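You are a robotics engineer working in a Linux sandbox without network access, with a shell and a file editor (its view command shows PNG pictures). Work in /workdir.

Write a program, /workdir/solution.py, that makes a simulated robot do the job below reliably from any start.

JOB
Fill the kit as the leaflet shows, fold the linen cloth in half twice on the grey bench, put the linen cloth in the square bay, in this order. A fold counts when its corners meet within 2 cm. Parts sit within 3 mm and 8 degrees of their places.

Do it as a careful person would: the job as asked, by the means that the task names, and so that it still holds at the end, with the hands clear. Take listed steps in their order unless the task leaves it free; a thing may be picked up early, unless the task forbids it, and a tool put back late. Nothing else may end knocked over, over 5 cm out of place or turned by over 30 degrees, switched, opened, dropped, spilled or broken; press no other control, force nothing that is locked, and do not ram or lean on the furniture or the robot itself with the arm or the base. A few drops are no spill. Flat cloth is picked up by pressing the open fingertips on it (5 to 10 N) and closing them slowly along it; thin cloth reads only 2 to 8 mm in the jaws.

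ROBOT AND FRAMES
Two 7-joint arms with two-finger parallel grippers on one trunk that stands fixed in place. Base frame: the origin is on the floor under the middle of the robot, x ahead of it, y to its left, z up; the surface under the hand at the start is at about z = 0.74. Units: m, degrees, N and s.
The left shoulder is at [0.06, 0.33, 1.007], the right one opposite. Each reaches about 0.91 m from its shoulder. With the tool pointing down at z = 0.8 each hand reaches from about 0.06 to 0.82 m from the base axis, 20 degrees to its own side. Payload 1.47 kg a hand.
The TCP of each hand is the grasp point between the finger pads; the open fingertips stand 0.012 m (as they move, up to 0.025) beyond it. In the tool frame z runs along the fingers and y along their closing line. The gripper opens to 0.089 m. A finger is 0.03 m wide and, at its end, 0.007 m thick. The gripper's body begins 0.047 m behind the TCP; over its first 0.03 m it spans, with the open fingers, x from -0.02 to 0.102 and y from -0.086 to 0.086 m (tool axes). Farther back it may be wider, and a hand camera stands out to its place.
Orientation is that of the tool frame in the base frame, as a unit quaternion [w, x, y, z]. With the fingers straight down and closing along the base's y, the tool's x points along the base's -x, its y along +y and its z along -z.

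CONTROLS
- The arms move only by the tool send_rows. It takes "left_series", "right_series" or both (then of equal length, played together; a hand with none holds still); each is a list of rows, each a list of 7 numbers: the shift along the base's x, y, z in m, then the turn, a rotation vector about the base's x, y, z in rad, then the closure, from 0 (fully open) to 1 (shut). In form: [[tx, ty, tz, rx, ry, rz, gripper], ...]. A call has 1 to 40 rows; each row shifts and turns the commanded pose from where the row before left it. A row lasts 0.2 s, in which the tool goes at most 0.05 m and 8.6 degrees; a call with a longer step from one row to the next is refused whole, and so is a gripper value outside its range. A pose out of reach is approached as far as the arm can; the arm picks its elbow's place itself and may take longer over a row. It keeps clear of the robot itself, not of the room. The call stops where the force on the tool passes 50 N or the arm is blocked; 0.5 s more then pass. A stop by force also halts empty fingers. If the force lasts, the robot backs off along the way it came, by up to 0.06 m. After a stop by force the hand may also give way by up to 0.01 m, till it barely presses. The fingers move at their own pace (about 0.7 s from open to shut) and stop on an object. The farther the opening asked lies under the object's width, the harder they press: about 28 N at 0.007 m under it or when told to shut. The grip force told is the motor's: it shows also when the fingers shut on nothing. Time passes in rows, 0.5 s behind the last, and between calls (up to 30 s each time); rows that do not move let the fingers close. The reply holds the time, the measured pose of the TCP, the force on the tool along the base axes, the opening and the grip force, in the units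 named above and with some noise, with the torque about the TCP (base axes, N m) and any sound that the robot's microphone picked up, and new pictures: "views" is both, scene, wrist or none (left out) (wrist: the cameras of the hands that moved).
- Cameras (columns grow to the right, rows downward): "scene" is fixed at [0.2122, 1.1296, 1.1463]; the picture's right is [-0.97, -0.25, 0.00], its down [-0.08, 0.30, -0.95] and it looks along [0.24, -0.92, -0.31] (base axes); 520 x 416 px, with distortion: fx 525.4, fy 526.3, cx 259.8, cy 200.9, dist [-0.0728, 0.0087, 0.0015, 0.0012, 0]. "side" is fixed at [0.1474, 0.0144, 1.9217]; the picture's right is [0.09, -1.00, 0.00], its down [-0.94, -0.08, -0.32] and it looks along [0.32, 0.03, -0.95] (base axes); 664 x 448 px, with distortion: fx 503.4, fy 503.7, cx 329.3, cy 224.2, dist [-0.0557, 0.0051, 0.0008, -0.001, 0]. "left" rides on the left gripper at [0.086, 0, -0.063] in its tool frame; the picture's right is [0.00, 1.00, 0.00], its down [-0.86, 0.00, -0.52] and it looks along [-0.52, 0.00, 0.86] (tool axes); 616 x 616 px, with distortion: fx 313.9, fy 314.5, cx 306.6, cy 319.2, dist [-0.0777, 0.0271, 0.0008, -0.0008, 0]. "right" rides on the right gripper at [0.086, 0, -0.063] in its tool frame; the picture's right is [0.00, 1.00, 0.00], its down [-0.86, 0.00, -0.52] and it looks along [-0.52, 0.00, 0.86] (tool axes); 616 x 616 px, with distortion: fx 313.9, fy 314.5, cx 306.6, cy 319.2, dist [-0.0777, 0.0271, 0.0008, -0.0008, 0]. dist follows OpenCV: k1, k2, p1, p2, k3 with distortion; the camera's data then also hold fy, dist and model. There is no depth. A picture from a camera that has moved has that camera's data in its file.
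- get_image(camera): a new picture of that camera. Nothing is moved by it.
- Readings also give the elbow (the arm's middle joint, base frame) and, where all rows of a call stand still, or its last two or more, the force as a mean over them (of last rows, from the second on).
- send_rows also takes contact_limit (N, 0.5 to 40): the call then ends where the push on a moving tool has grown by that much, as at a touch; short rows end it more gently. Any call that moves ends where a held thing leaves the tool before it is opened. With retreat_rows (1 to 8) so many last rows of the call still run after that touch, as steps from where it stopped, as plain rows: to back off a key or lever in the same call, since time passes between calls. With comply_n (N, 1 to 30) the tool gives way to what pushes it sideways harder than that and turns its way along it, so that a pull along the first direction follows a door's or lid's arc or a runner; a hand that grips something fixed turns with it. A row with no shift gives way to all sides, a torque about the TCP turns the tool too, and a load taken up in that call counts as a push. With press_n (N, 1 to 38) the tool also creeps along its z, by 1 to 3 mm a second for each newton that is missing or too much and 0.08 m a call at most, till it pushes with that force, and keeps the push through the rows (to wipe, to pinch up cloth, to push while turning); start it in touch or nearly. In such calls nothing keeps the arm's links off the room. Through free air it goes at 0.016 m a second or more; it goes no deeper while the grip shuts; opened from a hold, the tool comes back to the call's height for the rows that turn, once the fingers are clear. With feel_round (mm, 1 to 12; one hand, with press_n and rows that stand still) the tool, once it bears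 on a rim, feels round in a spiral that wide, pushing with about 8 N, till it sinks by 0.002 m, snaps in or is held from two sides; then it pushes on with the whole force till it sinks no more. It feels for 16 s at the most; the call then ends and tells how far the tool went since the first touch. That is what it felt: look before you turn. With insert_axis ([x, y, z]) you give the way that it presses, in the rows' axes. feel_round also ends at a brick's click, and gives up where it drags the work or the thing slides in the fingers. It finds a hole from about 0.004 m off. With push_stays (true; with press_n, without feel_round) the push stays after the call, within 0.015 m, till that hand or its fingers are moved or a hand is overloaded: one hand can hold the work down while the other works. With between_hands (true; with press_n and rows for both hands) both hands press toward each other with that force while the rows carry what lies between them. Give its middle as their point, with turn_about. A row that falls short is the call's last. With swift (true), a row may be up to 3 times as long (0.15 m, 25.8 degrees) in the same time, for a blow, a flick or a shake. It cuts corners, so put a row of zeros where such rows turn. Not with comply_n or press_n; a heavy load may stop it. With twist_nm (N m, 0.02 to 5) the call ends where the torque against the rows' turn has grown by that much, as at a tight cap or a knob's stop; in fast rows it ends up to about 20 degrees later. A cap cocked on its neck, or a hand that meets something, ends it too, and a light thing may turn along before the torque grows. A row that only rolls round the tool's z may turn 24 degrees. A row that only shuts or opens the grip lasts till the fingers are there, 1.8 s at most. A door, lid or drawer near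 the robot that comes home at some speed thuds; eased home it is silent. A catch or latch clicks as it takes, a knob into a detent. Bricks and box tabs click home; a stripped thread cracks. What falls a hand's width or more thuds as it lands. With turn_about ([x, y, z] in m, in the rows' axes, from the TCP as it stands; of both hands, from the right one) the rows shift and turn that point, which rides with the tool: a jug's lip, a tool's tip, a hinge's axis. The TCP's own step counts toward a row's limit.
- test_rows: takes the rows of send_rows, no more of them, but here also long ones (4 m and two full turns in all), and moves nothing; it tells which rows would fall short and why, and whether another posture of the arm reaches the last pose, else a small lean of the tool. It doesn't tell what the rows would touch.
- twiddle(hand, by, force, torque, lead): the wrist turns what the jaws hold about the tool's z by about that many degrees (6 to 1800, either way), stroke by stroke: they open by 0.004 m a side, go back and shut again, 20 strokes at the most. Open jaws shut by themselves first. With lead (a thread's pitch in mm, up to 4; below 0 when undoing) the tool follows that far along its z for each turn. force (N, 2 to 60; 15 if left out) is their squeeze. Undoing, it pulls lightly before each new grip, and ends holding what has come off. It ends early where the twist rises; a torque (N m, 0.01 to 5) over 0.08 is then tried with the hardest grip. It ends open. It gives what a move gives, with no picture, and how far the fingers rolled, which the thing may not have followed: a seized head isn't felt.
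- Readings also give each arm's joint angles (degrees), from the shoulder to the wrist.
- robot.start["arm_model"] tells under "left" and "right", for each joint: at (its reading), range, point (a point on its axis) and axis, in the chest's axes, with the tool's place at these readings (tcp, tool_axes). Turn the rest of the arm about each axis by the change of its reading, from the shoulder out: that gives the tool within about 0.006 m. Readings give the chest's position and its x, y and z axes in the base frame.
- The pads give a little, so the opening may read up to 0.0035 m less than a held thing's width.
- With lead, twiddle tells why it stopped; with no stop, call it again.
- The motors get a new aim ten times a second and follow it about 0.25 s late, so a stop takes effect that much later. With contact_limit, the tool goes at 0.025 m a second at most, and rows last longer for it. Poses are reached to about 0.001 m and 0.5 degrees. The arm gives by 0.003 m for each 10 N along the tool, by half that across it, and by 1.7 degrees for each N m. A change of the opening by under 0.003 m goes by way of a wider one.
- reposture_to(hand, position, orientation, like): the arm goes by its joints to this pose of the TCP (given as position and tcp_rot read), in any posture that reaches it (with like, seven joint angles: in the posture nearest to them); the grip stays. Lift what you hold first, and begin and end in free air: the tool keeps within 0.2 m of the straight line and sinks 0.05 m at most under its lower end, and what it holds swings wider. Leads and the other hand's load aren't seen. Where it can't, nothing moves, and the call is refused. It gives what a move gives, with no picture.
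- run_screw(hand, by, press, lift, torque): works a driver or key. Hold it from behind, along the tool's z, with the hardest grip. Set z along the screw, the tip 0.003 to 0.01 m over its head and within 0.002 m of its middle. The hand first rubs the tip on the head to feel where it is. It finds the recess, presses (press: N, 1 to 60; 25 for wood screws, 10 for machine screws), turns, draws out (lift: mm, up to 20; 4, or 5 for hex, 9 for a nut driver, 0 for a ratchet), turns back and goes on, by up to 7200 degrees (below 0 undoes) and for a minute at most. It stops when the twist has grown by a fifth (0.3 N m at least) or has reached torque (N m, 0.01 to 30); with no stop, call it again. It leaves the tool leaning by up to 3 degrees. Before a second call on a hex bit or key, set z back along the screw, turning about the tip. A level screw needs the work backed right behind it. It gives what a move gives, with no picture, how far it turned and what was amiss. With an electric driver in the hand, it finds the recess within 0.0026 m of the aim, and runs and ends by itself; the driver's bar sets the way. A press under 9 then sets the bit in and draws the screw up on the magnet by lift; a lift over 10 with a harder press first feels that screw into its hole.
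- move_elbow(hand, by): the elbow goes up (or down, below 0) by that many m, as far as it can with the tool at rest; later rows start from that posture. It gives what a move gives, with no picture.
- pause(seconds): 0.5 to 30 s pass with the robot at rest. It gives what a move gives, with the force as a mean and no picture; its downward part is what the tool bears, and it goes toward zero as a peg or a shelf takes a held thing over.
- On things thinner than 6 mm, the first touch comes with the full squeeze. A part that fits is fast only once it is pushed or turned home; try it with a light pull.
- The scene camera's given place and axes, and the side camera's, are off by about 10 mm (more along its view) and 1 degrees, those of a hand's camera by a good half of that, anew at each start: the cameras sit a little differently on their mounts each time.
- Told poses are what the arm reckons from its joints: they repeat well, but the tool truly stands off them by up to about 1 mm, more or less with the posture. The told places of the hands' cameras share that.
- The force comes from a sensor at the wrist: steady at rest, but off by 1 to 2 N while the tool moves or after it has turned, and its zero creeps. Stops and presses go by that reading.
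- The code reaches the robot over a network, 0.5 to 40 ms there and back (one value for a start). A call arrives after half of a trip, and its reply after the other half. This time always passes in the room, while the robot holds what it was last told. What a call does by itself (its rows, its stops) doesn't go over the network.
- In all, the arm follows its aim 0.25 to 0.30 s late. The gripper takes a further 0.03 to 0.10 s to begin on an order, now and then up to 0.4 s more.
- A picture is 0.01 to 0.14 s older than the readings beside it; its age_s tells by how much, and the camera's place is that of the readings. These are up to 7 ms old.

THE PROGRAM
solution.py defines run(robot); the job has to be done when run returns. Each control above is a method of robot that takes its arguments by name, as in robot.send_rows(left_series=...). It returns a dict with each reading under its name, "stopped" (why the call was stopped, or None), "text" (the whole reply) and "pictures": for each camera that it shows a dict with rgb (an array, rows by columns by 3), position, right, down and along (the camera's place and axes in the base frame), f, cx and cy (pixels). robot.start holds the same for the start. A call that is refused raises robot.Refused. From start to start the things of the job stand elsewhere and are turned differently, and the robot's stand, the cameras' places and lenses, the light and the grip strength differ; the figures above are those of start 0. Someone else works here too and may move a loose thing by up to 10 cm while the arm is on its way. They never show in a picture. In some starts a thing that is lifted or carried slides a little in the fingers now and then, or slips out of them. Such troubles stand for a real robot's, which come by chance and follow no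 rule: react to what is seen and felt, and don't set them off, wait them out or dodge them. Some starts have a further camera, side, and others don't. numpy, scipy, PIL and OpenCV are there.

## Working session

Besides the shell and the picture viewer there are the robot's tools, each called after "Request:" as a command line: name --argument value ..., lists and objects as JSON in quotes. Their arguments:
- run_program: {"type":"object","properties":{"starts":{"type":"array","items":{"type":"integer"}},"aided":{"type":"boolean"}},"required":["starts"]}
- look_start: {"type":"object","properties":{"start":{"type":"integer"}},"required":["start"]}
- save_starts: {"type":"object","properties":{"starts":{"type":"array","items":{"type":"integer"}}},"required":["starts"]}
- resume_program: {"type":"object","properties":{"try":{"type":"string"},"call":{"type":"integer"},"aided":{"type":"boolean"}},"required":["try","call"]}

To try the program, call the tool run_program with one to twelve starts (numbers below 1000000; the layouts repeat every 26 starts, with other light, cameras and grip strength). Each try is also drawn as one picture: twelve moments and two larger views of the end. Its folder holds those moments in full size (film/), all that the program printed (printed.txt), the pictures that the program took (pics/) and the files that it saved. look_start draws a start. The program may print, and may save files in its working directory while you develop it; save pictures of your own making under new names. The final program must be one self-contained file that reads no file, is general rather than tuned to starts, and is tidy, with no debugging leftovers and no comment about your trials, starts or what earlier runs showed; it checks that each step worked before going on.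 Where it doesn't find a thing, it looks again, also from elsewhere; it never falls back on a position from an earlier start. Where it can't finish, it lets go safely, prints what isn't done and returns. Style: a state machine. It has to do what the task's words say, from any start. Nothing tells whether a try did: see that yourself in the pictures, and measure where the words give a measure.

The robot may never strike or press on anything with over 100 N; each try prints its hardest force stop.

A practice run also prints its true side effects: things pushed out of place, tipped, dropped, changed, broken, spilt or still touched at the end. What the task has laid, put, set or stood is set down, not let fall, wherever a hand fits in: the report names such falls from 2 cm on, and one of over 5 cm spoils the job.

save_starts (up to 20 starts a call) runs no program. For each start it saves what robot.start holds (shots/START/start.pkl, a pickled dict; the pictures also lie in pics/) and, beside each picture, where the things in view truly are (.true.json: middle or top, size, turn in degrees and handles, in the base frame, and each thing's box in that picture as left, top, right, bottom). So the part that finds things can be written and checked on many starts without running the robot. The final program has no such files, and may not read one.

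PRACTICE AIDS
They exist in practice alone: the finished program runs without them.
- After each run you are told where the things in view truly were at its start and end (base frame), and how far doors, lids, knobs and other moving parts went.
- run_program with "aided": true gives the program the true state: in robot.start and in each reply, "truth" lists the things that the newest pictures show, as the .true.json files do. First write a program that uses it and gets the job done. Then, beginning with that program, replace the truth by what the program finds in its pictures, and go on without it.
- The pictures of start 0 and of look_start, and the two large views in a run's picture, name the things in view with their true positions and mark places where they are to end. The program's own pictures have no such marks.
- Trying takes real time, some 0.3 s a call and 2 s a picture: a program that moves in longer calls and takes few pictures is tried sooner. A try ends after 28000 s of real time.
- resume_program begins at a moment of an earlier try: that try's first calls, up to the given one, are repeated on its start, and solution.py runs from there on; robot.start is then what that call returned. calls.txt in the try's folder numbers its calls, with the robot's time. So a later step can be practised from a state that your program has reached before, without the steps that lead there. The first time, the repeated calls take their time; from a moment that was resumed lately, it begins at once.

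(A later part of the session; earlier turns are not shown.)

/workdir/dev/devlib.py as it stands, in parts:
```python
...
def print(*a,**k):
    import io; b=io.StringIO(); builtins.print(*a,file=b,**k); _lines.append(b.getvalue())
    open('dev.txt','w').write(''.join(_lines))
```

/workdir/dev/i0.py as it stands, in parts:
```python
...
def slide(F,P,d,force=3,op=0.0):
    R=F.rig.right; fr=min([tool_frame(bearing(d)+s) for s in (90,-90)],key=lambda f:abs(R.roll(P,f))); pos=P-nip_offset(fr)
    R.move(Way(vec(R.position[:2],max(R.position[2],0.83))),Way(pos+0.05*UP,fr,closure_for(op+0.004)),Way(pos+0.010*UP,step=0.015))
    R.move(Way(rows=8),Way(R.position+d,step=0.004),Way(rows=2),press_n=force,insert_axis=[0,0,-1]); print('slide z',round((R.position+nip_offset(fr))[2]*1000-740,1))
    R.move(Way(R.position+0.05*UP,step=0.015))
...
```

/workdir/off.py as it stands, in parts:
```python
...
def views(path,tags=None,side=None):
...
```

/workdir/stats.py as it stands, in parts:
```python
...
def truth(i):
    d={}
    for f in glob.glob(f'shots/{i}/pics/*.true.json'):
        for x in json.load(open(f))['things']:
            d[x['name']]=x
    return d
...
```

```bash
cd /workdir && cat src/f_plan.py src/g_filler.py src/z_job.py
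```

```text
# --------------------------------------------------------------------------
# Planning grips and routes
# --------------------------------------------------------------------------

APPROACH = 0.07
BERTH = 0.012
RELEASE_GAP = 0.008
PEDESTAL_RADIUS = 0.075


@dataclass
class Grip:
    """How a part sits in the fingers: its middle and its axis in the tool frame."""
    part: Part
    middle: np.ndarray
    axis: np.ndarray

    @classmethod
    def of(cls, placement, position, frame):
        return cls(placement.part, (placement.middle - position) @ frame, placement.axis @ frame)

    def held(self, position, frame):
        return Placement(self.part, position + frame @ self.middle, frame @ self.axis)

    def tool_pose(self, placement, closing):
        """The pose of the tool that holds a placement, with the fingers closing along a direction."""
        def basis(side, axis):
            side = unit(side - (side @ axis) * axis)
            return np.column_stack([np.cross(side, axis), side, axis])

        frame = basis(closing, placement.axis) @ basis(vec(0, 1, 0), self.axis).T
        return placement.middle - frame @ self.middle, frame


def grip_seen(grip, view):
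    """The grip as the hand's camera shows it; the part may have slid or tipped in the fingers."""
    position, frame = view.tool_position, view.tool_frame
    expected = grip.held(position, frame)
    slides = np.array([(x, 0, z) for x in np.arange(-9, 10, 1.5) for z in np.arange(-6, 16, 1.5)]) / 1000.0
    axes = np.array([turn(frame[:, 1], angle) @ expected.axis for angle in range(-30, 31, 6)])
    middles, axes = np.broadcast_arrays((expected.middle + slides @ frame.T)[:, None], axes)
    scores = pose_scores(grip.part, middles, axes, [view], 3.0)
    best = np.unravel_index(scores.argmax(), scores.shape)
    fits = [refine(guess, [view], frame.T[[0, 2]], frame[:, 1])
            for guess in (expected, Placement(grip.part, middles[best], axes[best]))]
    fit = fits[1] if fits[1].score > fits[0].score + 0.03 else fits[0]
    return Grip.of(fit, position, frame), fit.score


def possible_grips(part):
    """Grips with what speaks against each, the best first."""
    shape, grips = part.shape, []
    for (rank, (height, depth)), cant, aside in itertools.product(
            enumerate(shape.holds), (0, 15, -15, 30, -30, 45, -45, 58, -58), (0.0, 0.008, -0.008)):
        if cant or not aside:
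            axis = vec(np.sin(np.radians(cant)), 0.0, -np.cos(np.radians(cant)))
            point = vec(aside, 0.0, tip_beyond(2 * shape.radius) - depth / 1000.0)
            middle = point + (shape.height / 2 - height / 1000.0) * axis
            grips.append((abs(cant) / 15.0 + 0.4 * rank + 60.0 * abs(aside), Grip(part, middle, axis)))
    return sorted(grips, key=lambda grip: grip[0])


class Scene:
    """What stands on the bench, as far as it is known, and how to get past it."""

    def __init__(self, rig, kit):
        self.kit, self.placements = kit, {}
        sheet = [kit.at(np.interp(z, (BOARD_Z, LEAFLET_TOP), LEAFLET_X) + back, y, z)
                 for y in np.linspace(*LEAFLET_Y, 22) for z in np.linspace(BOARD_Z, LEAFLET_TOP, 18)
                 for back in (-0.005, 0.015)]
        pedestals = [vec(hand.shoulder[:2], z) + PEDESTAL_RADIUS * circle(16)
                     for hand in (rig.left, rig.right) for z in np.arange(0.75, 1.08, 0.025)]
        wall = [kit.at(x, BENCH_END - 0.005, z) for x in np.arange(-0.3, 0.5, 0.025) for z in np.arange(0.75, 1.4, 0.025)]
        self.fixtures = np.vstack([sheet, *pedestals, wall])

    def obstacles(self, without=None):
        return np.vstack([self.fixtures, *(p.skin() for p in self.placements.values() if p.part != without)])

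    def gaps(self, position, frame, opening, obstacles):
        """The gripper's distance from the obstacles' points, and from the ground."""
        boxes = gripper_boxes(opening)
        local = (obstacles - position) @ frame
        local = local[np.all(abs(local - (0.02, 0.0, -0.1)) < (0.12, 0.13, 0.17), 1)][:, None]
        outside = norm(np.maximum(np.maximum(boxes[:, 0] - local, local - boxes[:, 1]), 0.0))
        points = gripper_points(position, frame, opening)
        return outside.min(initial=0.03), np.min(points[:, 2] - self.kit.surface(points, 0.002))

    def best_approach(self, hand, grip, placement, openings, shunned=()):
        """Cost, tool pose and opening of the best way to stand with a grip at a placement."""
        level = unit(np.cross(UP, placement.axis)) if placement.tilt > 5.0 else heading(0.0)
        obstacles, best = self.obstacles(without=placement.part), (np.inf, None, None, None)
        for spin in range(0, 360, 180 if placement.tilt > 70.0 else 15):
            position, frame = grip.tool_pose(placement, turn(placement.axis, spin) @ level)
            reach = min(hand.reach_margin(position + lift * UP, frame) for lift in (0.0, APPROACH))
            roll, lean = abs(hand.roll(position, frame)), angle_between(frame[:, 2], -UP)
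            if reach < 0.003 or roll > 150.0 or lean > 62.0:
                continue
            effort = (roll / 150.0) ** 4 + 0.3 * roll / 150.0 + 2.0 * ramp(reach, 0.04, 0.0) + lean / 60.0
            effort += sum(3.0 for other in shunned if norm(to_rotvec(frame @ other.T)) < 0.6)
            for narrower, opening in enumerate(openings):
                if effort < best[0]:
                    gaps = np.array([self.gaps(position + lift * UP, frame, opening, obstacles)
                                     for lift in (0.0, 0.015, 0.03)]).min(0)
                    cost = effort + 0.6 * narrower + 4.0 * ramp(gaps[0], 0.012, 0.0) ** 2
                    if gaps[0] > 0.001 and gaps[1] > 0.001 and cost < best[0]:
                        best = cost, position, frame, opening
        return best

    def plan_move(self, hand, source, targets, shunned):
        """The grip, the tool's pose and opening at the source, and the target of the best move.

        Targets come with what speaks against each."""
        width, best = 2 * source.part.shape.radius, (np.inf,)
        for drawback, grip in possible_grips(source.part):
            if drawback > best[0] - 0.5:
                break
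            cost, *pick = self.best_approach(hand, grip, source, (width + 0.018, width + 0.009), shunned)
            for objection, target in targets:
                if drawback + cost + objection < best[0]:
                    total = drawback + cost + objection + self.best_approach(hand, grip, target, [width + RELEASE_GAP])[0]
                    best = min(best, (total, grip, *pick, target), key=lambda plan: plan[0])
        if best[0] == np.inf:
            raise Trouble(f"no way to grip the {source.part.name}")
        return best[1:]

    def is_free(self, hand, position, frame, opening, obstacles, grip=None):
        """Whether a pose is in reach, and the hand with what it holds well clear of everything."""
        if hand.reach_margin(position, frame) < 0.0 or min(self.gaps(position, frame, opening, obstacles)) < BERTH:
            return False
        if grip is None:
            return True
        points = grip.held(position, frame).skin()[::3]
        near = obstacles[norm(obstacles - position) < 0.12]
        return min(np.min(points[:, 2] - self.kit.surface(points, 0.01)),
                   norm(near[:, None] - points).min(initial=1.0)) > BERTH

    def route(self, hand, goal, grip=None):
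        """Waypoints that lead up, across and down to the goal, as low as is safe."""
        obstacles = self.obstacles(without=grip and grip.part)
        halfway = (hand.position + goal.position) / 2
        detour = halfway + 0.12 * heading(bearing(halfway - hand.shoulder))
        for lift, vias in itertools.product(np.arange(0.0, 0.2, 0.015), ([], [detour])):
            z = max(hand.position[2], goal.position[2]) + lift
            ways = [Way(vec(hand.position[:2], z)), Way(), *(Way(vec(via[:2], z), step=0.03) for via in vias),
                    Way(vec(goal.position[:2], z), goal.frame, goal.closure, step=0.03), Way()]
            legs = hand.legs(ways)
            if all(self.is_free(hand, position, frame, hand.opening if grip else FULL_OPENING * (1.0 - row[6]),
                                obstacles, grip) for row, position, frame in hand.rows(legs)[legs[0][2]:]):
                return [*ways, goal]
        raise Trouble("no free route")

    def viewpoints(self, hand, target, distance, count, without=None):
        """Free poses from which the camera sees a place along well different lines."""
        obstacles, others, options = self.obstacles(), self.obstacles(without), []
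        ends = self.placements[without].axis * (1, 1, 0) if without and without.shape is BEAKER else np.zeros(3)
        for yaw, slant, farther in itertools.product(range(0, 360, 20), (31, 18, 44), (0.0, 0.035, 0.07)):
            way = viewpoint(target, distance + farther, yaw, slant)
            if hand.can_take(way.position, way.frame, 0.02) and self.is_free(hand, way.position, way.frame, FULL_OPENING, obstacles):
                sight = unit(way.position + way.frame @ CAMERA_PLACE - target)
                ahead = others[(others - target) @ sight > 0.01] - target
                hidden = ramp(norm(np.cross(ahead, sight)).min(initial=1.0), 0.03, 0.0)
                cost = abs(slant - 31) / 26 + farther / 0.07 + (hand.roll(way.position, way.frame) / 130) ** 2 + 2 * hidden
                options.append((cost - 5.0 * abs(sight @ ends), sight, way))
        if not options:
            raise Trouble("no free place to look from")
        chosen = []
        for _ in range(count):
            chosen.append(min(options, key=lambda option: option[0] + sum(
                5.0 * ramp(angle_between(option[1], other[1]), 45.0, 0.0) for other in chosen)))
        ways = sorted((way for _, _, way in chosen), key=lambda way: hand.roll(way.position, way.frame))
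        return ways if hand.roll(hand.position, hand.frame) < np.mean([hand.roll(w.position, w.frame) for w in ways]) else ways[::-1]


# --------------------------------------------------------------------------
# Filling the kit
# --------------------------------------------------------------------------

SEARCH_AREAS = ((0.02, 0.33), (0.07, 0.42), (-0.04, 0.36), (0.0, 0.1), (0.02, 0.25), (0.0, -0.05))


def standing(part, foot):
    return Placement(part, foot + UP * part.shape.height / 2, UP)


class Filler:
    """The steps by which one hand brings a part into its pocket."""

    def __init__(self, hand, scene):
        self.hand, self.scene, self.kit = hand, scene, scene.kit
        self.grip, self.target, self.shunned = None, None, []
        self.seated, self.lost_at = set(), None
        self.areas = itertools.cycle(SEARCH_AREAS)

    def seat(self, part):
        return standing(part, self.kit.at(*part.pocket, SEAT_Z))

    def parking(self, part):
        """A free place in the bay, where a part can stand to be gripped anew."""
        others = self.scene.obstacles(without=part)
        feet = [self.kit.at(*(vec(BAY_MIDDLE) + shift), FLOOR_Z) for shift in itertools.product((0, -0.04, 0.04), repeat=2)]
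        return standing(part, max(feet, key=lambda foot: min(0.07, norm(others - foot).min())))

    def lose(self, part, place):
        self.scene.placements.pop(part, None)
        self.lost_at = place

    def go(self, goal):
        self.hand.move(*self.scene.route(self.hand, goal, self.grip))

    def look_from(self, ways):
        views = []
        for way in ways:
            way.closure = 0.0
            self.go(way)
            views.append(self.hand.look())
        return views

    def survey(self):
        """Look over an area from three sides and note where the missing parts are."""
        around = self.kit.at(*next(self.areas), BOARD_Z) if self.lost_at is None else vec(self.lost_at[:2], BOARD_Z)
        self.lost_at, known = None, self.scene.placements
        views = self.look_from(self.scene.viewpoints(self.hand, around, 0.33, 3))
        for least in (SURE_SCORE, SEEN_SCORE):
            for part in LEAFLET:
                placement = None if part in known else find_part(part, views, self.kit, around, 0.24, known.values())
                if placement and placement.score > least:
                    known[part] = placement

    def check_seat(self, part, views):
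        """Measure a part that should sit in its pocket, and note whether it does."""
        seat = self.seat(part)
        freedom = (np.eye(3), np.eye(3)) if len(views) > 1 else (np.eye(3)[:2], [])
        seen = right_way_round(refine(replace(seat, part=part.sunk), views, *freedom), views)
        self.seated.discard(part)
        if seen.score > STILL_THERE_SCORE and norm(seen.middle - seat.middle) < 0.004 and seen.tilt < 7.0:
            self.seated.add(part)
            self.scene.placements[part] = seat
        return part in self.seated

    def inspect(self, part):
        """Measure a part from close by; it is forgotten if it is no longer there."""
        known = self.scene.placements
        views = self.look_from(self.scene.viewpoints(self.hand, known[part].middle, 0.17, 2, part))
        place = known.pop(part).middle
        if not self.check_seat(part, views):
            placement = find_part(part, views, self.kit, place, 0.05, known.values())
            if placement is None:
                self.lose(part, place)
                raise Trouble(f"the {part.name} is not where it was")
            known[part] = placement

    def check_neighbours(self, view, part):
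        """Raise if a loose part that is in plain view no longer shows at its place."""
        for other in list(self.scene.placements.values()):
            rest = [p for p in self.scene.placements.values() if p is not other]
            sight = unit(view.place - other.middle)
            covered = any((p.middle - other.middle) @ sight > 0 and
                          norm(np.cross(p.skin() - other.middle, sight)).min() < 0.02 for p in rest)
            in_view = outline(other.part.shape, other.middle, other.axis, view)[2].mean() > 0.85
            if other.part != part and in_view and not covered and other.part not in self.seated:
                if refine(other, [view], np.eye(3)[:2], [], (6, 4, 3)).score < 0.7 * STILL_THERE_SCORE:
                    self.lose(other.part, other.middle)
                    raise Trouble(f"the {other.part.name} has moved")

    def pick(self, part):
        hand, source, width = self.hand, self.scene.placements[part], 2 * part.shape.radius
        targets = [(0.0, self.seat(part))]
        if norm(source.middle - self.parking(part).middle) > 0.03 or source.tilt > 8.0:
            targets.append((4.0, self.parking(part)))
        grip, position, frame, opening, self.target = self.scene.plan_move(hand, source, targets, self.shunned)
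        self.go(Way(position + APPROACH * UP, frame, closure_for(opening + 0.02)))
        view = hand.look()
        seen = refine(source, [view], np.eye(3)[:2], [], (6, 4, 3, 2))
        if seen.score < STILL_THERE_SCORE or norm(seen.middle - source.middle) > 0.004:
            self.shunned.append(frame)
            raise Trouble(f"the {part.name} has moved")
        self.check_neighbours(view, part)
        self.shunned.append(frame)
        position = position + seen.middle - source.middle
        hand.move(Way(position + APPROACH * UP, closure=closure_for(opening), rows=2))
        if hand.move(Way(position, step=0.01), contact_limit=6.0):
            raise Trouble(f"the fingers met something beside the {part.name}")
        hand.move(Way(closure=closure_for(width - 0.003), rows=3), Way(closure=1.0))
        if not width - 0.006 < hand.opening < width + 0.003:
            hand.move(Way(closure=closure_for(opening), rows=3))
            raise Trouble(f"the fingers missed the {part.name}")
        self.grip, self.shunned = grip, []
        del self.scene.placements[part]
        hand.move(Way(position + 0.01 * UP, rows=2), Way(position + 0.04 * UP, rows=2))
        self.check_hold()

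    def holds(self):
        return self.grip is not None and self.hand.opening > 0.5 * self.grip.part.shape.radius

    def check_hold(self):
        if not self.holds():
            raise Trouble(f"the {self.grip.part.name} slipped out")

    def hover(self):
        """Carry the held part over its target and measure both; gives the pose in which it sits there."""
        hand, part = self.hand, self.grip.part
        opening = [2 * part.shape.radius + RELEASE_GAP]
        for _ in range(4):
            _, position, frame, _ = self.scene.best_approach(hand, self.grip, self.target, opening)
            if position is None:
                raise Trouble(f"the {part.name} sits too badly in the fingers")
            self.go(Way(position + (APPROACH - 0.005) * UP, frame))
            self.check_hold()
            view, believed = hand.look(), self.grip
            self.grip = grip_seen(believed, view)
            if norm(self.grip.middle - believed.middle) < 0.003 and angle_between(self.grip.axis, believed.axis) < 4.0:
                break
        hidden = [self.grip.held(view.tool_position, view.tool_frame), *self.scene.placements.values()]
        shift = pocket_shift(view, [p for p in LEAFLET if p not in self.seated], self.kit, [p.skin() for p in hidden])
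        position, frame = self.grip.tool_pose(self.target, frame[:, 1])
        return position + shift, frame

    def put(self):
        """Set the held part down at its target; on a pocket's rim it feels round for the way in."""
        def is_down():
            return hand.position[2] < position[2] + 0.005

        hand, part = self.hand, self.grip.part
        into_pocket = np.allclose(self.target.middle, self.seat(part).middle)
        position, frame = self.hover()
        hand.move(Way(vec(position[:2], hand.position[2]), frame), Way(position + 0.02 * UP, step=0.015), Way())
        touched = hand.move(Way(position - 0.01 * UP, step=0.0025), contact_limit=4.0)
        for feeling in ({}, {"feel_round": 4.0}):
            if into_pocket and not is_down():
                hand.move(Way(rows=6), press_n=8.0, insert_axis=[0.0, 0.0, -1.0], **feeling)
        self.check_hold()
        if not touched or (into_pocket and not is_down()):
            raise Trouble(f"the {part.name} did not come down to its place")
        self.let_go()
        if into_pocket and not self.check_seat(part, [hand.look()]):
            raise Trouble(f"the {part.name} does not show in its pocket")

    def let_go(self):
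        hand, part = self.hand, self.grip.part
        hand.move(Way(closure=closure_for(2 * part.shape.radius + RELEASE_GAP)), Way(rows=2))
        self.scene.placements[part], self.grip = self.target, None
        hand.move(Way(hand.position + 0.02 * UP, step=0.01), Way(hand.position + APPROACH * UP, step=0.025),
                  Way(closure=0.2, rows=2))

    def rise(self):
        """Lift the hand straight out of whatever it is in."""
        if self.hand.position[2] < RIM_Z + 0.11:
            self.hand.move(Way(self.hand.position + 0.05 * UP, step=0.015))

    def check_kit(self):
        views = self.look_from(self.scene.viewpoints(self.hand, self.kit.at(0.0, 0.09, RIM_Z), 0.24, 3))
        return all([self.check_seat(part, views) for part in LEAFLET])


# --------------------------------------------------------------------------
# The job
# --------------------------------------------------------------------------

OVERLOOKS = ((0.42, 0.2, -200.0), (0.40, 0.05, -230.0), (0.45, 0.3, -160.0))
CALIBRATION_LOOKS = ((0.15, -110.0), (0.02, -190.0), (0.16, -200.0), (0.09, -290.0))
LOOK_Z = 1.06


class State(Enum):
    FIND_KIT = auto()
    NEXT_PART = auto()
    SEARCH_PARTS = auto()
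    INSPECT_PART = auto()
    PICK_PART = auto()
    PUT_PART = auto()
    RECOVER_PART = auto()
    CHECK_KIT = auto()
    GIVE_UP = auto()
    END = auto()


AFTER_TROUBLE = {
    State.FIND_KIT: State.FIND_KIT,
    State.SEARCH_PARTS: State.RECOVER_PART,
    State.INSPECT_PART: State.RECOVER_PART,
    State.PICK_PART: State.RECOVER_PART,
    State.PUT_PART: State.RECOVER_PART,
    State.RECOVER_PART: State.RECOVER_PART,
    State.CHECK_KIT: State.RECOVER_PART,
    State.GIVE_UP: State.END,
}
MOST_VISITS = 8


class Job:
    """The state machine: each state is the method of its name and returns the next state."""

    def __init__(self, robot):
        self.rig = Rig(robot)
        self.kit = self.filler = self.part = None
        self.visits, self.state = Counter(), State.FIND_KIT

    def run(self):
        while self.state is not State.END:
            self.visits[self.state, self.part] += 1
            try:
                if self.visit > MOST_VISITS and self.state is not State.NEXT_PART:
                    self.state = State.GIVE_UP
                self.state = getattr(self, self.state.name.lower())()
            except Trouble as trouble:
                print(f"{self.state.name}: {trouble}")
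                self.state = AFTER_TROUBLE[self.state]

    @property
    def visit(self):
        return self.visits[self.state, self.part]

    def find_kit(self):
        hand = self.rig.left
        x, y, yaw = OVERLOOKS[(self.visit - 1) % len(OVERLOOKS)]
        self.rig.right.travel(Way(vec(0.42, -0.3, LOOK_Z), tool_frame(-180.0)))
        hand.travel(Way(vec(x, y, LOOK_Z), tool_frame(yaw, 10.0)))
        views = [hand.look()]
        score, kit, _ = match_pockets(views[0], LEAFLET, (x, y), 0.3)
        if score < 0.55:
            raise Trouble("the kit does not show")
        for y, yaw in CALIBRATION_LOOKS:
            hand.move(viewpoint(kit.at(0.0, y, RIM_Z), 0.25, yaw, 25.0))
            views.append(hand.look())
        self.kit, hand.mount_error = calibrate(views, kit.at(0.0, 0.09, 0.0))
        hand.colour_cast = colour_cast(views, self.kit)
        self.rig.right.travel(Way(self.kit.at(-0.03, -0.42, LOOK_Z), tool_frame(-180.0)))
        self.filler = Filler(hand, Scene(self.rig, self.kit))
        return State.NEXT_PART

    def next_part(self):
        placements = self.filler.scene.placements
        self.part = next((part for part in LEAFLET if part not in self.filler.seated), None)
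        if self.part is None:
            return State.CHECK_KIT
        placement = placements.get(self.part)
        if placement is None or (len(placements) < len(LEAFLET) and self.visits[State.SEARCH_PARTS, self.part] < 3):
            return State.SEARCH_PARTS
        plain = placement.tilt < 1.0 and placement.score > SURE_SCORE and not self.visits[State.PICK_PART, self.part]
        return State.PICK_PART if plain else State.INSPECT_PART

    def search_parts(self):
        self.filler.survey()
        return State.NEXT_PART

    def inspect_part(self):
        self.filler.inspect(self.part)
        return State.NEXT_PART if self.part in self.filler.seated else State.PICK_PART

    def pick_part(self):
        self.filler.pick(self.part)
        return State.PUT_PART

    def put_part(self):
        self.filler.put()
        return State.NEXT_PART

    def recover_part(self):
        filler = self.filler
        filler.rise()
        if filler.grip and not filler.holds():
            filler.grip, filler.lost_at = None, filler.hand.position
        if not filler.grip:
            return State.NEXT_PART
        if self.visits[State.PUT_PART, self.part] % 2 == 0:
            filler.target = filler.parking(self.part)
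        return State.PUT_PART

    def check_kit(self):
        return State.END if self.filler.check_kit() else State.NEXT_PART

    def give_up(self):
        print("Not done")
        return State.END


def run(robot):
    Job(robot).run()
```

```bash
cd /workdir && cat src/c_camera.py; sed -n 1,110p src/d_kit.py
```

```text
# --------------------------------------------------------------------------
# Cameras
# --------------------------------------------------------------------------

CAMERA_PLACE = np.array([0.086, 0.0, -0.063])
CAMERA_SLANT = 31.0


def viewpoint(target, distance, yaw, slant=0.0, raised=0.0):
    """Waypoint from which the hand camera sees target slant degrees off the vertical, and raised over its axis."""
    frame = tool_frame(yaw, CAMERA_SLANT - slant - raised)
    sight = turn(UP, yaw) @ turn([0, 1, 0], -slant) @ -UP
    return Way(target - distance * sight - frame @ CAMERA_PLACE, frame)


class View:
    """A picture from a hand camera, placed with that hand's calibration."""

    def __init__(self, picture, hand):
        self.rgb = np.ascontiguousarray(picture["rgb"][:, :, :3])
        self.hand = hand
        self.tool_position, self.tool_frame = hand.measured()
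        self.opening = hand.opening
        self.told_place = vec(picture["position"])
        axes = np.array([picture["right"], picture["down"], picture["along"]], float).T
        self.told_axes = Rotation.from_matrix(axes).as_matrix()
        self.focal = vec(picture["f"], picture.get("fy", picture["f"]))
        self.centre = vec(picture["cx"], picture["cy"])
        self.distortion = vec(picture.get("dist", np.zeros(5)))
        self.calibrate(hand.mount_error)

    def calibrate(self, error):
        self.place = self.told_place + self.told_axes @ error[:3]
        self.axes = self.told_axes @ from_rotvec(error[3:6])

    def project(self, points):
        local = (np.asarray(points) - self.place) @ self.axes
        depth = np.maximum(local[..., 2], 1e-3)
        x, y = np.clip(local[..., 0] / depth, -3, 3), np.clip(local[..., 1] / depth, -3, 3)
        k1, k2, p1, p2, k3 = self.distortion
        square = np.minimum(x * x + y * y, 2.5)
        radial = 1 + square * (k1 + square * (k2 + square * k3))
        bent = np.stack([x * radial + 2 * p1 * x * y + p2 * (square + 2 * x * x),
                         y * radial + p1 * (square + 2 * y * y) + 2 * p2 * x * y], -1)
        return bent * self.focal + self.centre

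    def rays(self, pixels):
        pixels = np.asarray(pixels, float)
        matrix = np.array([[self.focal[0], 0, self.centre[0]], [0, self.focal[1], self.centre[1]], [0, 0, 1]])
        flat = cv2.undistortPoints(pixels.reshape(-1, 1, 2), matrix, self.distortion).reshape(-1, 2)
        local = np.column_stack([flat, np.ones(len(flat))])
        return unit(local @ self.axes.T).reshape(*pixels.shape[:-1], 3)

    def on_level(self, pixels, z):
        rays = self.rays(pixels)
        return self.place + rays * ((z - self.place[2]) / np.minimum(rays[..., 2], -1e-3))[..., None]

    @cached_property
    def clear(self):
        """1 where the picture shows the room, 0 on its border and on the hand's own gripper."""
        mask = np.zeros(self.rgb.shape[:2], np.float32)
        mask[4:-4, 4:-4] = 1.0
        for box in gripper_boxes(self.opening)[:-2]:
            corners = np.array(list(itertools.product(*(box + [[-0.001], [0.001]]).T)))
            corners[:, 2] = np.maximum(corners[:, 2], -0.07)
            pixels = self.project(self.tool_position + corners @ self.tool_frame.T)
            cv2.fillConvexPoly(mask, cv2.convexHull(pixels.astype(np.int32)), 0.0)
        return mask

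    @cached_property
    def smooth(self):
        return blur(self.rgb.astype(np.float32), 0.7)

    @cached_property
    def tones(self):
        """The picture in tones(), less the colour cast and its general brightness."""
        picture = tones(self.smooth)
        level = np.percentile(picture[::4, ::4, 0][self.clear[::4, ::4] > 0], 65)
        return picture - np.float32([level, *self.hand.colour_cast])

    def sample(self, image, points):
        return sample(image, self.project(points))


def tones(rgb):
    """Brightness and two colour axes, in which a colour cast is a mere offset."""
    red, green, blue = np.moveaxis(np.log(np.asarray(rgb, np.float32) + 12.0), -1, 0)
    return np.stack([(red + green + blue) / 3.0, 2.0 * (red - green), 2.0 * (blue - green)], -1)


def ramp(values, zero_at, one_at):
    return np.clip((values - zero_at) / (one_at - zero_at), 0.0, 1.0)


def blur(image, sigma):
    return cv2.GaussianBlur(image, (0, 0), sigma)


def sample(image, pixels):
    """Bilinear values at (column, row) places; zero outside the image."""
    flat = np.asarray(pixels, np.float32).reshape(-1, 2)
    padded = np.zeros((-(-len(flat) // 1024), 1024, 2), np.float32)
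    padded.reshape(-1, 2)[:len(flat)] = flat
    values = cv2.remap(image, padded, None, cv2.INTER_LINEAR)
    return values.reshape(-1, *image.shape[2:])[:len(flat)].reshape(np.shape(pixels)[:-1] + image.shape[2:])


# --------------------------------------------------------------------------
# The kit, its parts and the bench around it
# --------------------------------------------------------------------------
# Places are in the kit's frame: origin under its middle, x away from the robot.

BENCH_Z = 0.740
BOARD_Z = 0.752
FLOOR_Z = 0.757
SEAT_Z = 0.760
RAIL_Z = 0.760
RIM_Z = 0.772
BENCH_FRONT = -0.167
BENCH_END = -0.652
LEAFLET_X = (0.186, 0.339)
LEAFLET_Y = (-0.112, 0.308)
LEAFLET_TOP = 1.017
BOARD_X = (-0.147, 0.383)
BOARD_Y = (-0.197, 0.393)
KIT_X, KIT_Y = (-0.118, 0.118), (-0.178, 0.178)
BAY_X, BAY_Y = (-0.087, 0.087), (-0.170, 0.004)
BAY_MIDDLE = (0.0, -0.083)
RAIL_X = (-0.065, 0.065)
WOOD = (215, 185, 135)
WOOD_HUE = (0.24, -0.48)
OWN, PALE, EITHER = range(3)


@dataclass(frozen=True)
class Shape:
    """A turned part, in mm from its foot."""
    bands: tuple  # lower height and radius, upper height and radius, finish
    discs: tuple  # height, radius and finish of circles that show from above
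    spot: float  # height of the middle of its coloured bulk
    holds: tuple  # where to grip: height on the part, and how far behind the fingertips; the best first
    pocket_mm: float

    @property
    def height(self):
        return self.bands[-1][2] / 1000.0

    @property
    def radius(self):
        return max(band[3] for band in self.bands) / 1000.0


JAR = Shape(((0, 16, 19, 16, PALE), (19, 17, 29, 17, OWN)), ((29, 17, OWN),), 25, ((24, 7), (26, 5)), 17.5)
MOULD = Shape(((0, 22, 22, 22, OWN),), ((22, 22, OWN), (22, 15, OWN)), 18, ((20, 3.5),), 22.5)
BEAKER = Shape(((0, 16.5, 40, 17.3, OWN),), ((40, 17.3, OWN), (40, 14.3, OWN)), 26, ((30, 11), (32, 7), (26, 5)), 17.5)
TINT = Shape(((0, 11.3, 40, 11.3, EITHER), (45, 8, 55, 8, PALE), (55, 5, 70, 2.8, OWN)), (), 32, ((31, 11), (34, 6)), 12)
GLOSS = Shape(((0, 12, 43, 12, OWN), (43, 8.8, 78, 8.8, PALE)), ((78, 8.8, PALE),), 24, ((34, 11), (37, 6)), 12.5)
RESIN = Shape(((0, 13.8, 52, 13.8, OWN), (57, 10, 70, 10, OWN), (70, 6.5, 94, 2, OWN)), (), 36, ((41, 11), (45, 6)), 14.5)


@dataclass(frozen=True)
class Part:
    name: str
    shape: Shape
    hue: object  # two colour axes as in tones(), or "black" or "white"
    row: int
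    column: int
    mark: tuple  # colour of its pocket's floor

    @property
    def pocket(self):
        return 0.081 - 0.054 * self.row, 0.1445 - 0.054 * self.column

    @property
    def pocket_radius(self):
        return self.shape.pocket_mm / 1000.0

    @property
    def sunk(self):
        """The part as much as shows of it in its pocket."""
        lowest = (1000.0 * (RIM_Z - SEAT_Z), *self.shape.bands[0][1:])
        return replace(self, shape=replace(self.shape, bands=(lowest, *self.shape.bands[1:])))


LEAFLET = (
    Part("yellow tint bottle", TINT, (0.44, -2.6), 0, 2, (170, 130, 30)),
    Part("small resin bottle", RESIN, "black", 0, 1, (45, 38, 38)),
    Part("red tint bottle", TINT, (2.35, -0.26), 0, 0, (145, 35, 32)),
    Part("blue gel jar", JAR, (-0.62, 0.40), 1, 2, (85, 125, 165)),
    Part("gloss bottle", GLOSS, (-0.8, -0.28), 1, 1, (45, 105, 95)),
    Part("purple gel jar", JAR, (0.60, 0.92), 1, 0, (120, 75, 145)),
    Part("green gel jar", JAR, (-0.39, -0.95), 2, 2, (100, 130, 65)),
    Part("beige gel jar", JAR, (0.24, -0.48), 2, 1, (160, 130, 90)),
    Part("pink gel jar", JAR, (0.77, 0.21), 2, 0, (180, 95, 110)),
    Part("ring mould", MOULD, "white", 3, 2, (160, 150, 140)),
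    Part("mixing beaker", BEAKER, (1.45, -1.85), 3, 0, (160, 85, 35)),
)


@dataclass
class Kit:
    """Where the kit stands."""
    middle: np.ndarray
    yaw: float

    def to_base(self, points):
        return np.asarray(points, float) @ turn(UP, self.yaw).T + vec(self.middle, 0.0)

    def from_base(self, points):
        return (np.asarray(points, float) - vec(self.middle, 0.0)) @ turn(UP, self.yaw)

    def at(self, x, y, z):
        return self.to_base(vec(x, y, z))

    def may_hold_parts(self, points, on_kit):
        """Whether the points lie over the bench, and off the leaflet's stand and, if asked, the kit."""
        x, y, _ = np.moveaxis(self.from_base(points), -1, 0)
```

```bash
cd /workdir && cat runs/047_start0/dev.txt; ls runs/047_start0 runs/047_start0/film; ./py - <<'E'
from off import *
V=views('047_start0')
import json
print(json.dumps(V[-1].truth['linen cloth']))
V=views('032_start0')
print(json.dumps(V[0].truth['class kit']))
E
```

```text
fold1 0.5 0.758 z [5, 5, 0, 0] 01:10 02:280 03:274 12:270 13:264 23:6
   area 0.514 box 140x281 [7, 4, 2, 4] 
  plan 0.05 0 8 -0.028 0.0 cost 0.0 back -180 n6 end [-0.04 -0.34] [((0, 0, 0), (0, 0, 0))]
   flat     [-141, -131, 139, 133] depth [65, 62, 66, 66] top 13
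   z 1.5 7.5 12.8
   pinch 2.7 [-133, -118, 118, 112] depth [59, 56, 56, 57] top 28
  mid 2.5 0.09 0.923 z [11, 30, 34, 39] 01:24 02:26 03:29 12:25 13:14 23:16
fold2 0.28 0.761 z [0, 0, 3, 2] 01:22 02:30 03:31 12:9 13:10 23:4
   area 0.279 box 159x140 [13, 13, 10, 4] 
   final    [158, 137, 131, 129] depth [58, 64, 70, 68] top 21
runs/047_start0:
calls.txt
dev.txt
film
film.png
log.pkl
pics
printed.txt
solution.py

runs/047_start0/film:
00_164s.png
01_164s.png
02_174s.png
03_174s.png
04_190s.png
05_190s.png
06_204s.png
07_204s.png
08_215s.png
09_215s.png
10_220s.png
11_220s.png
{"name": "linen cloth", "centre": [0.464, -0.28, 0.743], "corners": [[0.374, -0.324, 0.741], [0.528, -0.352, 0.741], [0.531, -0.221, 0.75], [0.407, -0.199, 0.741]], "top_z": 0.761, "own_corners": [[0.374, -0.324, 0.741], [0.394, -0.333, 0.741], [0.399, -0.34, 0.744], [0.402, -0.338, 0.743]], "lies_open": 0.28}
{"name": "class kit", "centre": [0.512, 0.077, 0.762], "size": [0.356, 0.236, 0.02], "yaw": -90.0, "tilt": 0, "foot_top_z": [0.752, 0.772]}
```

```bash
cd /workdir && for r in 032_start0 032_start1 032_start2 032_start5; do echo == $r; grep -v -E "^(score|kit|CAL)" runs/$r/dev.txt | cut -c1-170; done; grep -h -E "^laid|^  hang" runs/02[5-9]*/dev.txt runs/03[01]*/dev.txt | cut -c1-120 | head -30
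```

```text
== 032_start0
start 0.25 0.806 z [0, 0, 0, 0] 01:95 02:208 03:192 12:114 13:130 23:125
   area 0.221 box 209x130 [1, 47, 18, 24] ['S0.81/-0/c0:2', 'S0.79/-0/c3:1', 'p0.66/2/c2:63', 'p0.34/-0/c2:70']
  plan cost 2.5 back 180 n6 end [ 0.1  -0.36] [((180, -15, 30), (180, 0, 30)), ((0, 0, 0), (0, 0, 0))]
  take right 57 [ 2.2 -0.8  2.5] 7.5 13.6
  take left 67 [ 2.3 -0.8  0.1] 2.5 11.0
laid 0.95 0.767 z [1, 0, 0, 26] 01:267 02:388 03:255 12:271 13:352 23:257
   area 0.995 box 275x274 [3, 11, 26, 3] ['p0.86/-0/c2:3', 'p0.78/-0/c1:2', 'S0.67/2/c0:2', 'p0.55/6/c3:26']
  plan cost 0.0 back 180 n6 end [-0.03 -0.36] [((0, 0, 0), (0, 0, 0)), ((0, 0, 0), (0, 0, 0))]
  take right 123 [1.  0.5 1. ] 2.0 17.4
  take left 133 [ 0.7 -0.3  1.1] 2.5 9.9
fold1 0.5 0.758 z [5, 5, 0, 0] 01:10 02:280 03:274 12:270 13:264 23:6
   area 0.519 box 141x281 [6, 5, 1, 3] 
  plan cost 0.0 back 180 n6 end [-0.04 -0.34] [((0, 0, 0), (0, 0, 0))]
  take right 180 [0.8 2.  1.6] 2.5 12.1
fold2 0.28 0.772 z [0, 0, 2, 1] 01:34 02:33 03:33 12:7 13:2 23:5
   area 0.294 box 170x138 [17, 14, 14, 4] 
== 032_start1
start 0.26 0.796 z [0, 0, 0, 0] 01:94 02:192 03:182 12:99 13:139 23:133
   area 0.237 box 214x134 [2, 31, 33, 49] ['S0.79/-0/c3:1', 'S0.71/7/c0:8', 'p0.42/3/c1:65', 'p0.41/10/c2:9']
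  plan cost 1.1 back 180 n6 end [ 0.09 -0.36] [((180, 0, 30), (180, 0, 30)), ((0, 0, 0), (0, 0, 0))]
  take right 53 [1.8 0.4 1.6] 7.2 16.9
  take left 58 [ 2.6 -2.1  0.9] 2.0 22.9
laid 0.94 0.757 z [3, 0, 0, 14] 01:248 02:378 03:271 12:270 13:366 23:263
   area 0.968 box 270x276 [3, 13, 11, 10] ['p0.92/-0/c3:15', 'p0.82/1/c2:2', 'S0.74/3/c0:1', 'p0.75/-0/c1:1']
  plan cost 0.0 back 180 n6 end [-0.03 -0.36] [((0, 0, 0), (0, 0, 0)), ((0, 0, 0), (0, 0, 0))]
  take right 114 [ 3.4 -0.9  0.9] 2.0 10.1
  take left 126 [ 2.2 -1.4  1.1] 2.0 27.8
fold1 0.51 0.754 z [0, 1, 1, 0] 01:9 02:281 03:273 12:272 13:264 23:8
   area 0.518 box 140x282 [4, 7, 4, 4] 
  plan cost 0.0 back 180 n6 end [-0.04 -0.34] [((0, 0, 0), (0, 0, 0))]
  take right 175 [2.5 0.7 0.9] 2.3 28.0
fold2 0.29 0.761 z [0, 0, 0, 0] 01:29 02:33 03:34 12:12 13:10 23:3
   area 0.291 box 165x138 [19, 15, 13, 3] 
== 032_start2
start 0.27 0.794 z [0, 0, 0, 0] 01:87 02:216 03:222 12:129 13:146 23:100
   area 0.258 box 123x229 [57, 33, 26, 13] ['S0.90/-0/c0:2', 'S0.87/-0/c3:2', 'p0.60/13/c2:29', 'p0.38/-0/c1:54']
  plan cost 1.8 back 12 n9 end [-0.04 -0.4 ] [((180, 0, 15), (180, 0, 15)), ((0, 0, 0), (0, 0, 0))]
  take right 56 [ 1.  -1.   2.4] 2.1 5.4
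  take left 61 [ 0.2 -3.   0.7] 2.1 20.9
laid 0.96 0.752 z [0, 0, 2, 3] 01:268 02:393 03:269 12:268 13:365 23:268
   area 0.981 box 274x282 [18, 1, 6, 15] ['p0.79/-0/c1:2', 'p0.71/9/c3:11', 'S0.73/-0/c0:4', 'p0.66/-0/c2:4']
  plan cost 1.6 back 24 n9 end [-0.07 -0.39] [((180, 0, 0), (180, 0, 0)), ((0, 0, 0), (0, 0, 0))]
  take right 123 [ 1.  -1.   1.6] 2.7 2.9
  take left 130 [-0.  -1.6  1. ] 2.1 21.1
fold1 0.51 0.751 z [7, 7, 6, 4] 01:14 02:285 03:274 12:272 13:260 23:12
   area 0.527 box 140x288 [4, 4, 6, 11] 
  plan cost 2.1 back 0 n9 end [-0.02 -0.34] [((0, 0, -15), (0, 0, -15))]
  take right 178 [0.7 1.1 1.2] 4.4 4.9
fold2 0.27 0.762 z [6, 8, 0, 0] 01:19 02:14 03:10 12:10 13:16 23:9
   area 0.275 box 151x140 [12, 3, 13, 5] 
== 032_start5
start 0.27 0.798 z [0, -1, 0, 0] 01:103 02:216 03:196 12:120 13:142 23:103
   area 0.258 box 206x151 [10, 67, 17, 42] ['S0.80/-0/c3:1', 'S0.78/-0/c0:2', 'p0.72/5/c2:63', 'p0.47/6/c0:51']
  plan cost 1.1 back 180 n6 end [ 0.09 -0.36] [((180, 0, 30), (180, 0, 30)), ((0, 0, 0), (0, 0, 0))]
  take right 58 [3.3 0.9 2.4] 2.5 7.8
  take left 68 [ 1.3 -1.6  0.4] 2.8 8.7
laid 0.97 0.756 z [2, 0, 0, 15] 01:264 02:388 03:268 12:270 13:365 23:263
   area 0.997 box 275x276 [2, 13, 16, 5] ['p0.94/-0/c2:5', 'p0.79/3/c3:13', 'p0.75/-0/c1:1', 'p0.71/4/c0:2']
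  plan cost 0.0 back 180 n6 end [-0.03 -0.36] [((0, 0, 0), (0, 0, 0)), ((0, 0, 0), (0, 0, 0))]
  take right 126 [2.9 1.4 1.1] 2.5 4.8
  take left 136 [ 1.2 -1.   1. ] 2.5 6.9
fold1 0.5 0.752 z [3, 5, 1, 0] 01:9 02:279 03:270 12:271 13:262 23:9
   area 0.524 box 140x280 [3, 5, 1, 2] 
  plan cost 0.0 back 180 n6 end [-0.04 -0.34] [((0, 0, 0), (0, 0, 0))]
  take right 183 [3.3 1.5 1.5] 5.3 4.2
fold2 0.27 0.775 z [0, 0, 6, 1] 01:31 02:33 03:33 12:12 13:4 23:8
   area 0.289 box 167x142 [20, 15, 15, 13] 
  hang 0.35 0.773 z [15, 0, 0, 6] 01:128 02:284 03:194 12:173 13:79 23:95
laid 0.35 0.773 z [15, 0, 0, 6] 01:128 02:284 03:194 12:173 13:79 23:95
  hang 0.09 1.051 z [305, 64, 41, 285] 01:241 02:369 03:262 12:263 13:345 23:244
laid 0.82 0.762 z [5, 0, 0, 21] 01:183 02:337 03:264 12:268 13:321 23:205
  hang 0.07 1.043 z [302, 42, 35, 280] 01:261 02:385 03:267 12:261 13:345 23:245
laid 0.94 0.754 z [7, 2, 5, 0] 01:258 02:386 03:265 12:269 13:357 23:259
  hang 0.1 1.044 z [289, 39, 39, 285] 01:255 02:373 03:271 12:234 13:334 23:248
laid 0.93 0.754 z [0, 0, 1, 4] 01:223 02:389 03:273 12:246 13:316 23:263
  hang 0.08 1.038 z [284, 53, 30, 281] 01:233 02:369 03:270 12:251 13:340 23:251
laid 0.87 0.76 z [13, 0, 0, 0] 01:209 02:352 03:268 12:266 13:360 23:265
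laid 0.96 0.756 z [0, 0, 0, 15] 01:267 02:385 03:266 12:270 13:360 23:253
```

```bash
cd /workdir && ./ex 032_start0 'box=cl.map.box(F.back); u=box.across; m=box.middle; along("flat",u,m)
    def S(t): TAG[0]="mid"; R.look(); along(t,u,m)
    slide(F,box.at(1,-1)-0.03*box.back+0.04*u,-0.012*u,3); S("slide1")
    slide(F,box.at(1,-1)-0.03*box.back+0.04*u,-0.012*u,3); S("slide2")
    cl=flook(F,"fold2",distance=0.27); along("end",u,m)'
```

```text
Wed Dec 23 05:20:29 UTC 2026
```

Request:
resume_program --try "032_start0" --call 69 --aided true

```text
start 0: the program ran to its end; ended at 204 s after 30 calls; force stops 0; side effects: none; picture: runs/048_start0/film.png
truly, at the start (base frame, m): green gel jar middle [0.432, 0.355, 0.766], turned -100.0 degrees; blue gel jar middle [0.445, 0.298, 0.766], turned 0.0 degrees; pink gel jar middle [0.364, 0.533, 0.754], turned -78.0 degrees; purple gel jar middle [0.515, 0.377, 0.766], turned 95.0 degrees; beige gel jar middle [0.505, 0.295, 0.766], turned 107.0 degrees; ring mould middle [0.427, 0.523, 0.751], turned 147.0 degrees; mixing beaker middle [0.626, 0.405, 0.772], turned 27.0 degrees; gloss bottle middle [0.385, 0.438, 0.791], turned 125.0 degrees; yellow tint bottle middle [0.377, 0.35, 0.787], turned -49.0 degrees; red tint bottle middle [0.666, 0.339, 0.787], turned 37.0 degrees; small resin bottle middle [0.588, 0.497, 0.787], turned 167.0 degrees; linen cloth middle [0.571, -0.324, 0.76], its own corners [[0.644, -0.424, 0.741], [0.592, -0.345, 0.741], [0.525, -0.253, 0.741], [0.463, -0.361, 0.741]], 25% lying open; grey bench top [0.735, 0.205, 0.74], turned -90.0 degrees; square bay top [0.512, -0.006, 0.757], turned -90.0 degrees; class kit middle [0.512, 0.077, 0.762], turned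 -90.0 degrees; kit board middle [0.63, 0.175, 0.75], turned -90.0 degrees
truly, at the end (base frame, m): green gel jar middle [0.432, 0.355, 0.766], turned -100.0 degrees; blue gel jar middle [0.445, 0.298, 0.766], turned 0.0 degrees; pink gel jar middle [0.364, 0.533, 0.754], turned -78.0 degrees; purple gel jar middle [0.515, 0.377, 0.766], turned 95.0 degrees; beige gel jar middle [0.505, 0.295, 0.766], turned 107.0 degrees; ring mould middle [0.427, 0.523, 0.751], turned 147.0 degrees; mixing beaker middle [0.626, 0.405, 0.772], turned 27.0 degrees; gloss bottle middle [0.385, 0.438, 0.791], turned 125.0 degrees; yellow tint bottle middle [0.377, 0.35, 0.787], turned -49.0 degrees; red tint bottle middle [0.666, 0.339, 0.787], turned 37.0 degrees; small resin bottle middle [0.588, 0.497, 0.787], turned 167.0 degrees; linen cloth middle [0.441, -0.281, 0.742], its own corners [[0.379, -0.421, 0.746], [0.382, -0.411, 0.746], [0.378, -0.141, 0.741], [0.378, -0.147, 0.741]], 50% lying open; grey bench top [0.735, 0.205, 0.74], turned -90.0 degrees; square bay top [0.512, -0.006, 0.757], turned -90.0 degrees; class kit middle [0.512, 0.077, 0.762], turned -90.0 degrees; kit board middle [0.63, 0.175, 0.75], turned -90.0 degrees
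```

```bash
cd /workdir && H=0.17 ./cshow 048 fold1,mid,fold2 4
```

```text
== 048_start0
fold1 0.5 0.758 z [5, 5, 0, 0] 01:10 02:280 03:274 12:270 13:264 23:6
   area 0.516 box 141x281 [7, 4, 3, 3]
   flat     [-141, -131, 139, 133] depth [65, 62, 65, 65] top 18
slide z 6.7
   slide1   [-141, -131, 139, 133] depth [65, 62, 65, 65] top 18
slide z 6.2
   slide2   [-141, -131, 139, 133] depth [65, 62, 65, 65] top 18
fold2 0.5 0.758 z [5, 5, 0, 0] 01:10 02:280 03:274 12:270 13:264 23:6
   area 0.515 box 140x282 [6, 4, 2, 4]
   end      [-141, -131, 139, 133] depth [65, 62, 65, 65] top 18
```

View /workdir/v/a.png

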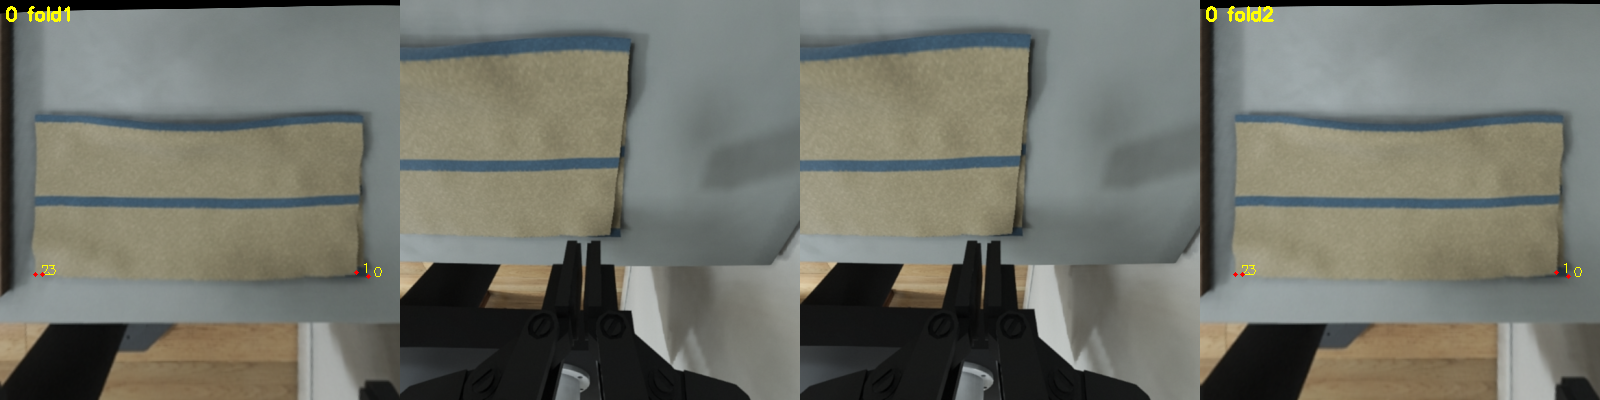

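```bash
cd /workdir && sed -i 's/Way(pos+0.010\*UP,step=0.015))/Way(pos+0.004*UP,step=0.015))/' dev/i0.py && ./ex 032_start0 'box=cl.map.box(F.back); u=box.across; m=box.middle; along("flat",u,m)
    def S(t): TAG[0]="mid"; R.look(); along(t,u,m)
    slide(F,box.at(1,-1)-0.03*box.back+0.04*u,-0.012*u,4); S("slide1")
    slide(F,box.at(1,-1)-0.03*box.back+0.04*u,-0.012*u,6); S("slide2")
    cl=flook(F,"fold2",distance=0.27); along("end",u,m)'
```

```text
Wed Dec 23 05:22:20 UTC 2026
```

Request:
resume_program --try "032_start0" --call 69 --aided true

```text
start 0: the program ran to its end; ended at 204 s after 30 calls; force stops 0; side effects: none; picture: runs/049_start0/film.png
truly, at the start (base frame, m): green gel jar middle [0.432, 0.355, 0.766], turned -100.0 degrees; blue gel jar middle [0.445, 0.298, 0.766], turned 0.0 degrees; pink gel jar middle [0.364, 0.533, 0.754], turned -78.0 degrees; purple gel jar middle [0.515, 0.377, 0.766], turned 95.0 degrees; beige gel jar middle [0.505, 0.295, 0.766], turned 107.0 degrees; ring mould middle [0.427, 0.523, 0.751], turned 147.0 degrees; mixing beaker middle [0.626, 0.405, 0.772], turned 27.0 degrees; gloss bottle middle [0.385, 0.438, 0.791], turned 125.0 degrees; yellow tint bottle middle [0.377, 0.35, 0.787], turned -49.0 degrees; red tint bottle middle [0.666, 0.339, 0.787], turned 37.0 degrees; small resin bottle middle [0.588, 0.497, 0.787], turned 167.0 degrees; linen cloth middle [0.571, -0.324, 0.76], its own corners [[0.644, -0.424, 0.741], [0.592, -0.345, 0.741], [0.525, -0.253, 0.741], [0.463, -0.361, 0.741]], 25% lying open; grey bench top [0.735, 0.205, 0.74], turned -90.0 degrees; square bay top [0.512, -0.006, 0.757], turned -90.0 degrees; class kit middle [0.512, 0.077, 0.762],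 turned -90.0 degrees; kit board middle [0.63, 0.175, 0.75], turned -90.0 degrees
truly, at the end (base frame, m): green gel jar middle [0.432, 0.355, 0.766], turned -100.0 degrees; blue gel jar middle [0.445, 0.298, 0.766], turned 0.0 degrees; pink gel jar middle [0.364, 0.533, 0.754], turned -78.0 degrees; purple gel jar middle [0.515, 0.377, 0.766], turned 95.0 degrees; beige gel jar middle [0.505, 0.295, 0.766], turned 107.0 degrees; ring mould middle [0.427, 0.523, 0.751], turned 147.0 degrees; mixing beaker middle [0.626, 0.405, 0.772], turned 27.0 degrees; gloss bottle middle [0.385, 0.438, 0.791], turned 125.0 degrees; yellow tint bottle middle [0.377, 0.35, 0.787], turned -49.0 degrees; red tint bottle middle [0.666, 0.339, 0.787], turned 37.0 degrees; small resin bottle middle [0.588, 0.497, 0.787], turned 167.0 degrees; linen cloth middle [0.439, -0.3, 0.742], its own corners [[0.381, -0.443, 0.744], [0.384, -0.434, 0.744], [0.37, -0.162, 0.741], [0.37, -0.168, 0.741]], 51% lying open; grey bench top [0.735, 0.205, 0.74], turned -90.0 degrees; square bay top [0.512, -0.006, 0.757], turned -90.0 degrees; class kit middle [0.512, 0.077, 0.762], turned -90.0 degrees; kit board middle [0.63, 0.175, 0.75], turned -90.0 degrees
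```

```bash
cd /workdir && H=0.17 ./cshow 049 mid,fold2 3
```

```text
== 049_start0
fold1 0.5 0.758 z [5, 5, 0, 0] 01:10 02:280 03:274 12:270 13:264 23:6
   area 0.514 box 140x281 [7, 4, 2, 4]
   flat     [-141, -131, 139, 133] depth [65, 62, 66, 66] top 18
slide z 1.8
   slide1   [-152, -143, 130, 123] depth [64, 61, 70, 70] top 16
slide z 1.6
   slide2   [-163, -154, 118, 112] depth [63, 60, 74, 74] top 16
fold2 0.51 0.756 z [3, 3, 0, 0] 01:9 02:281 03:275 12:272 13:266 23:6
   area 0.518 box 140x282 [6, 4, 2, 3]
   end      [-163, -154, 118, 112] depth [63, 60, 74, 74] top 16
```

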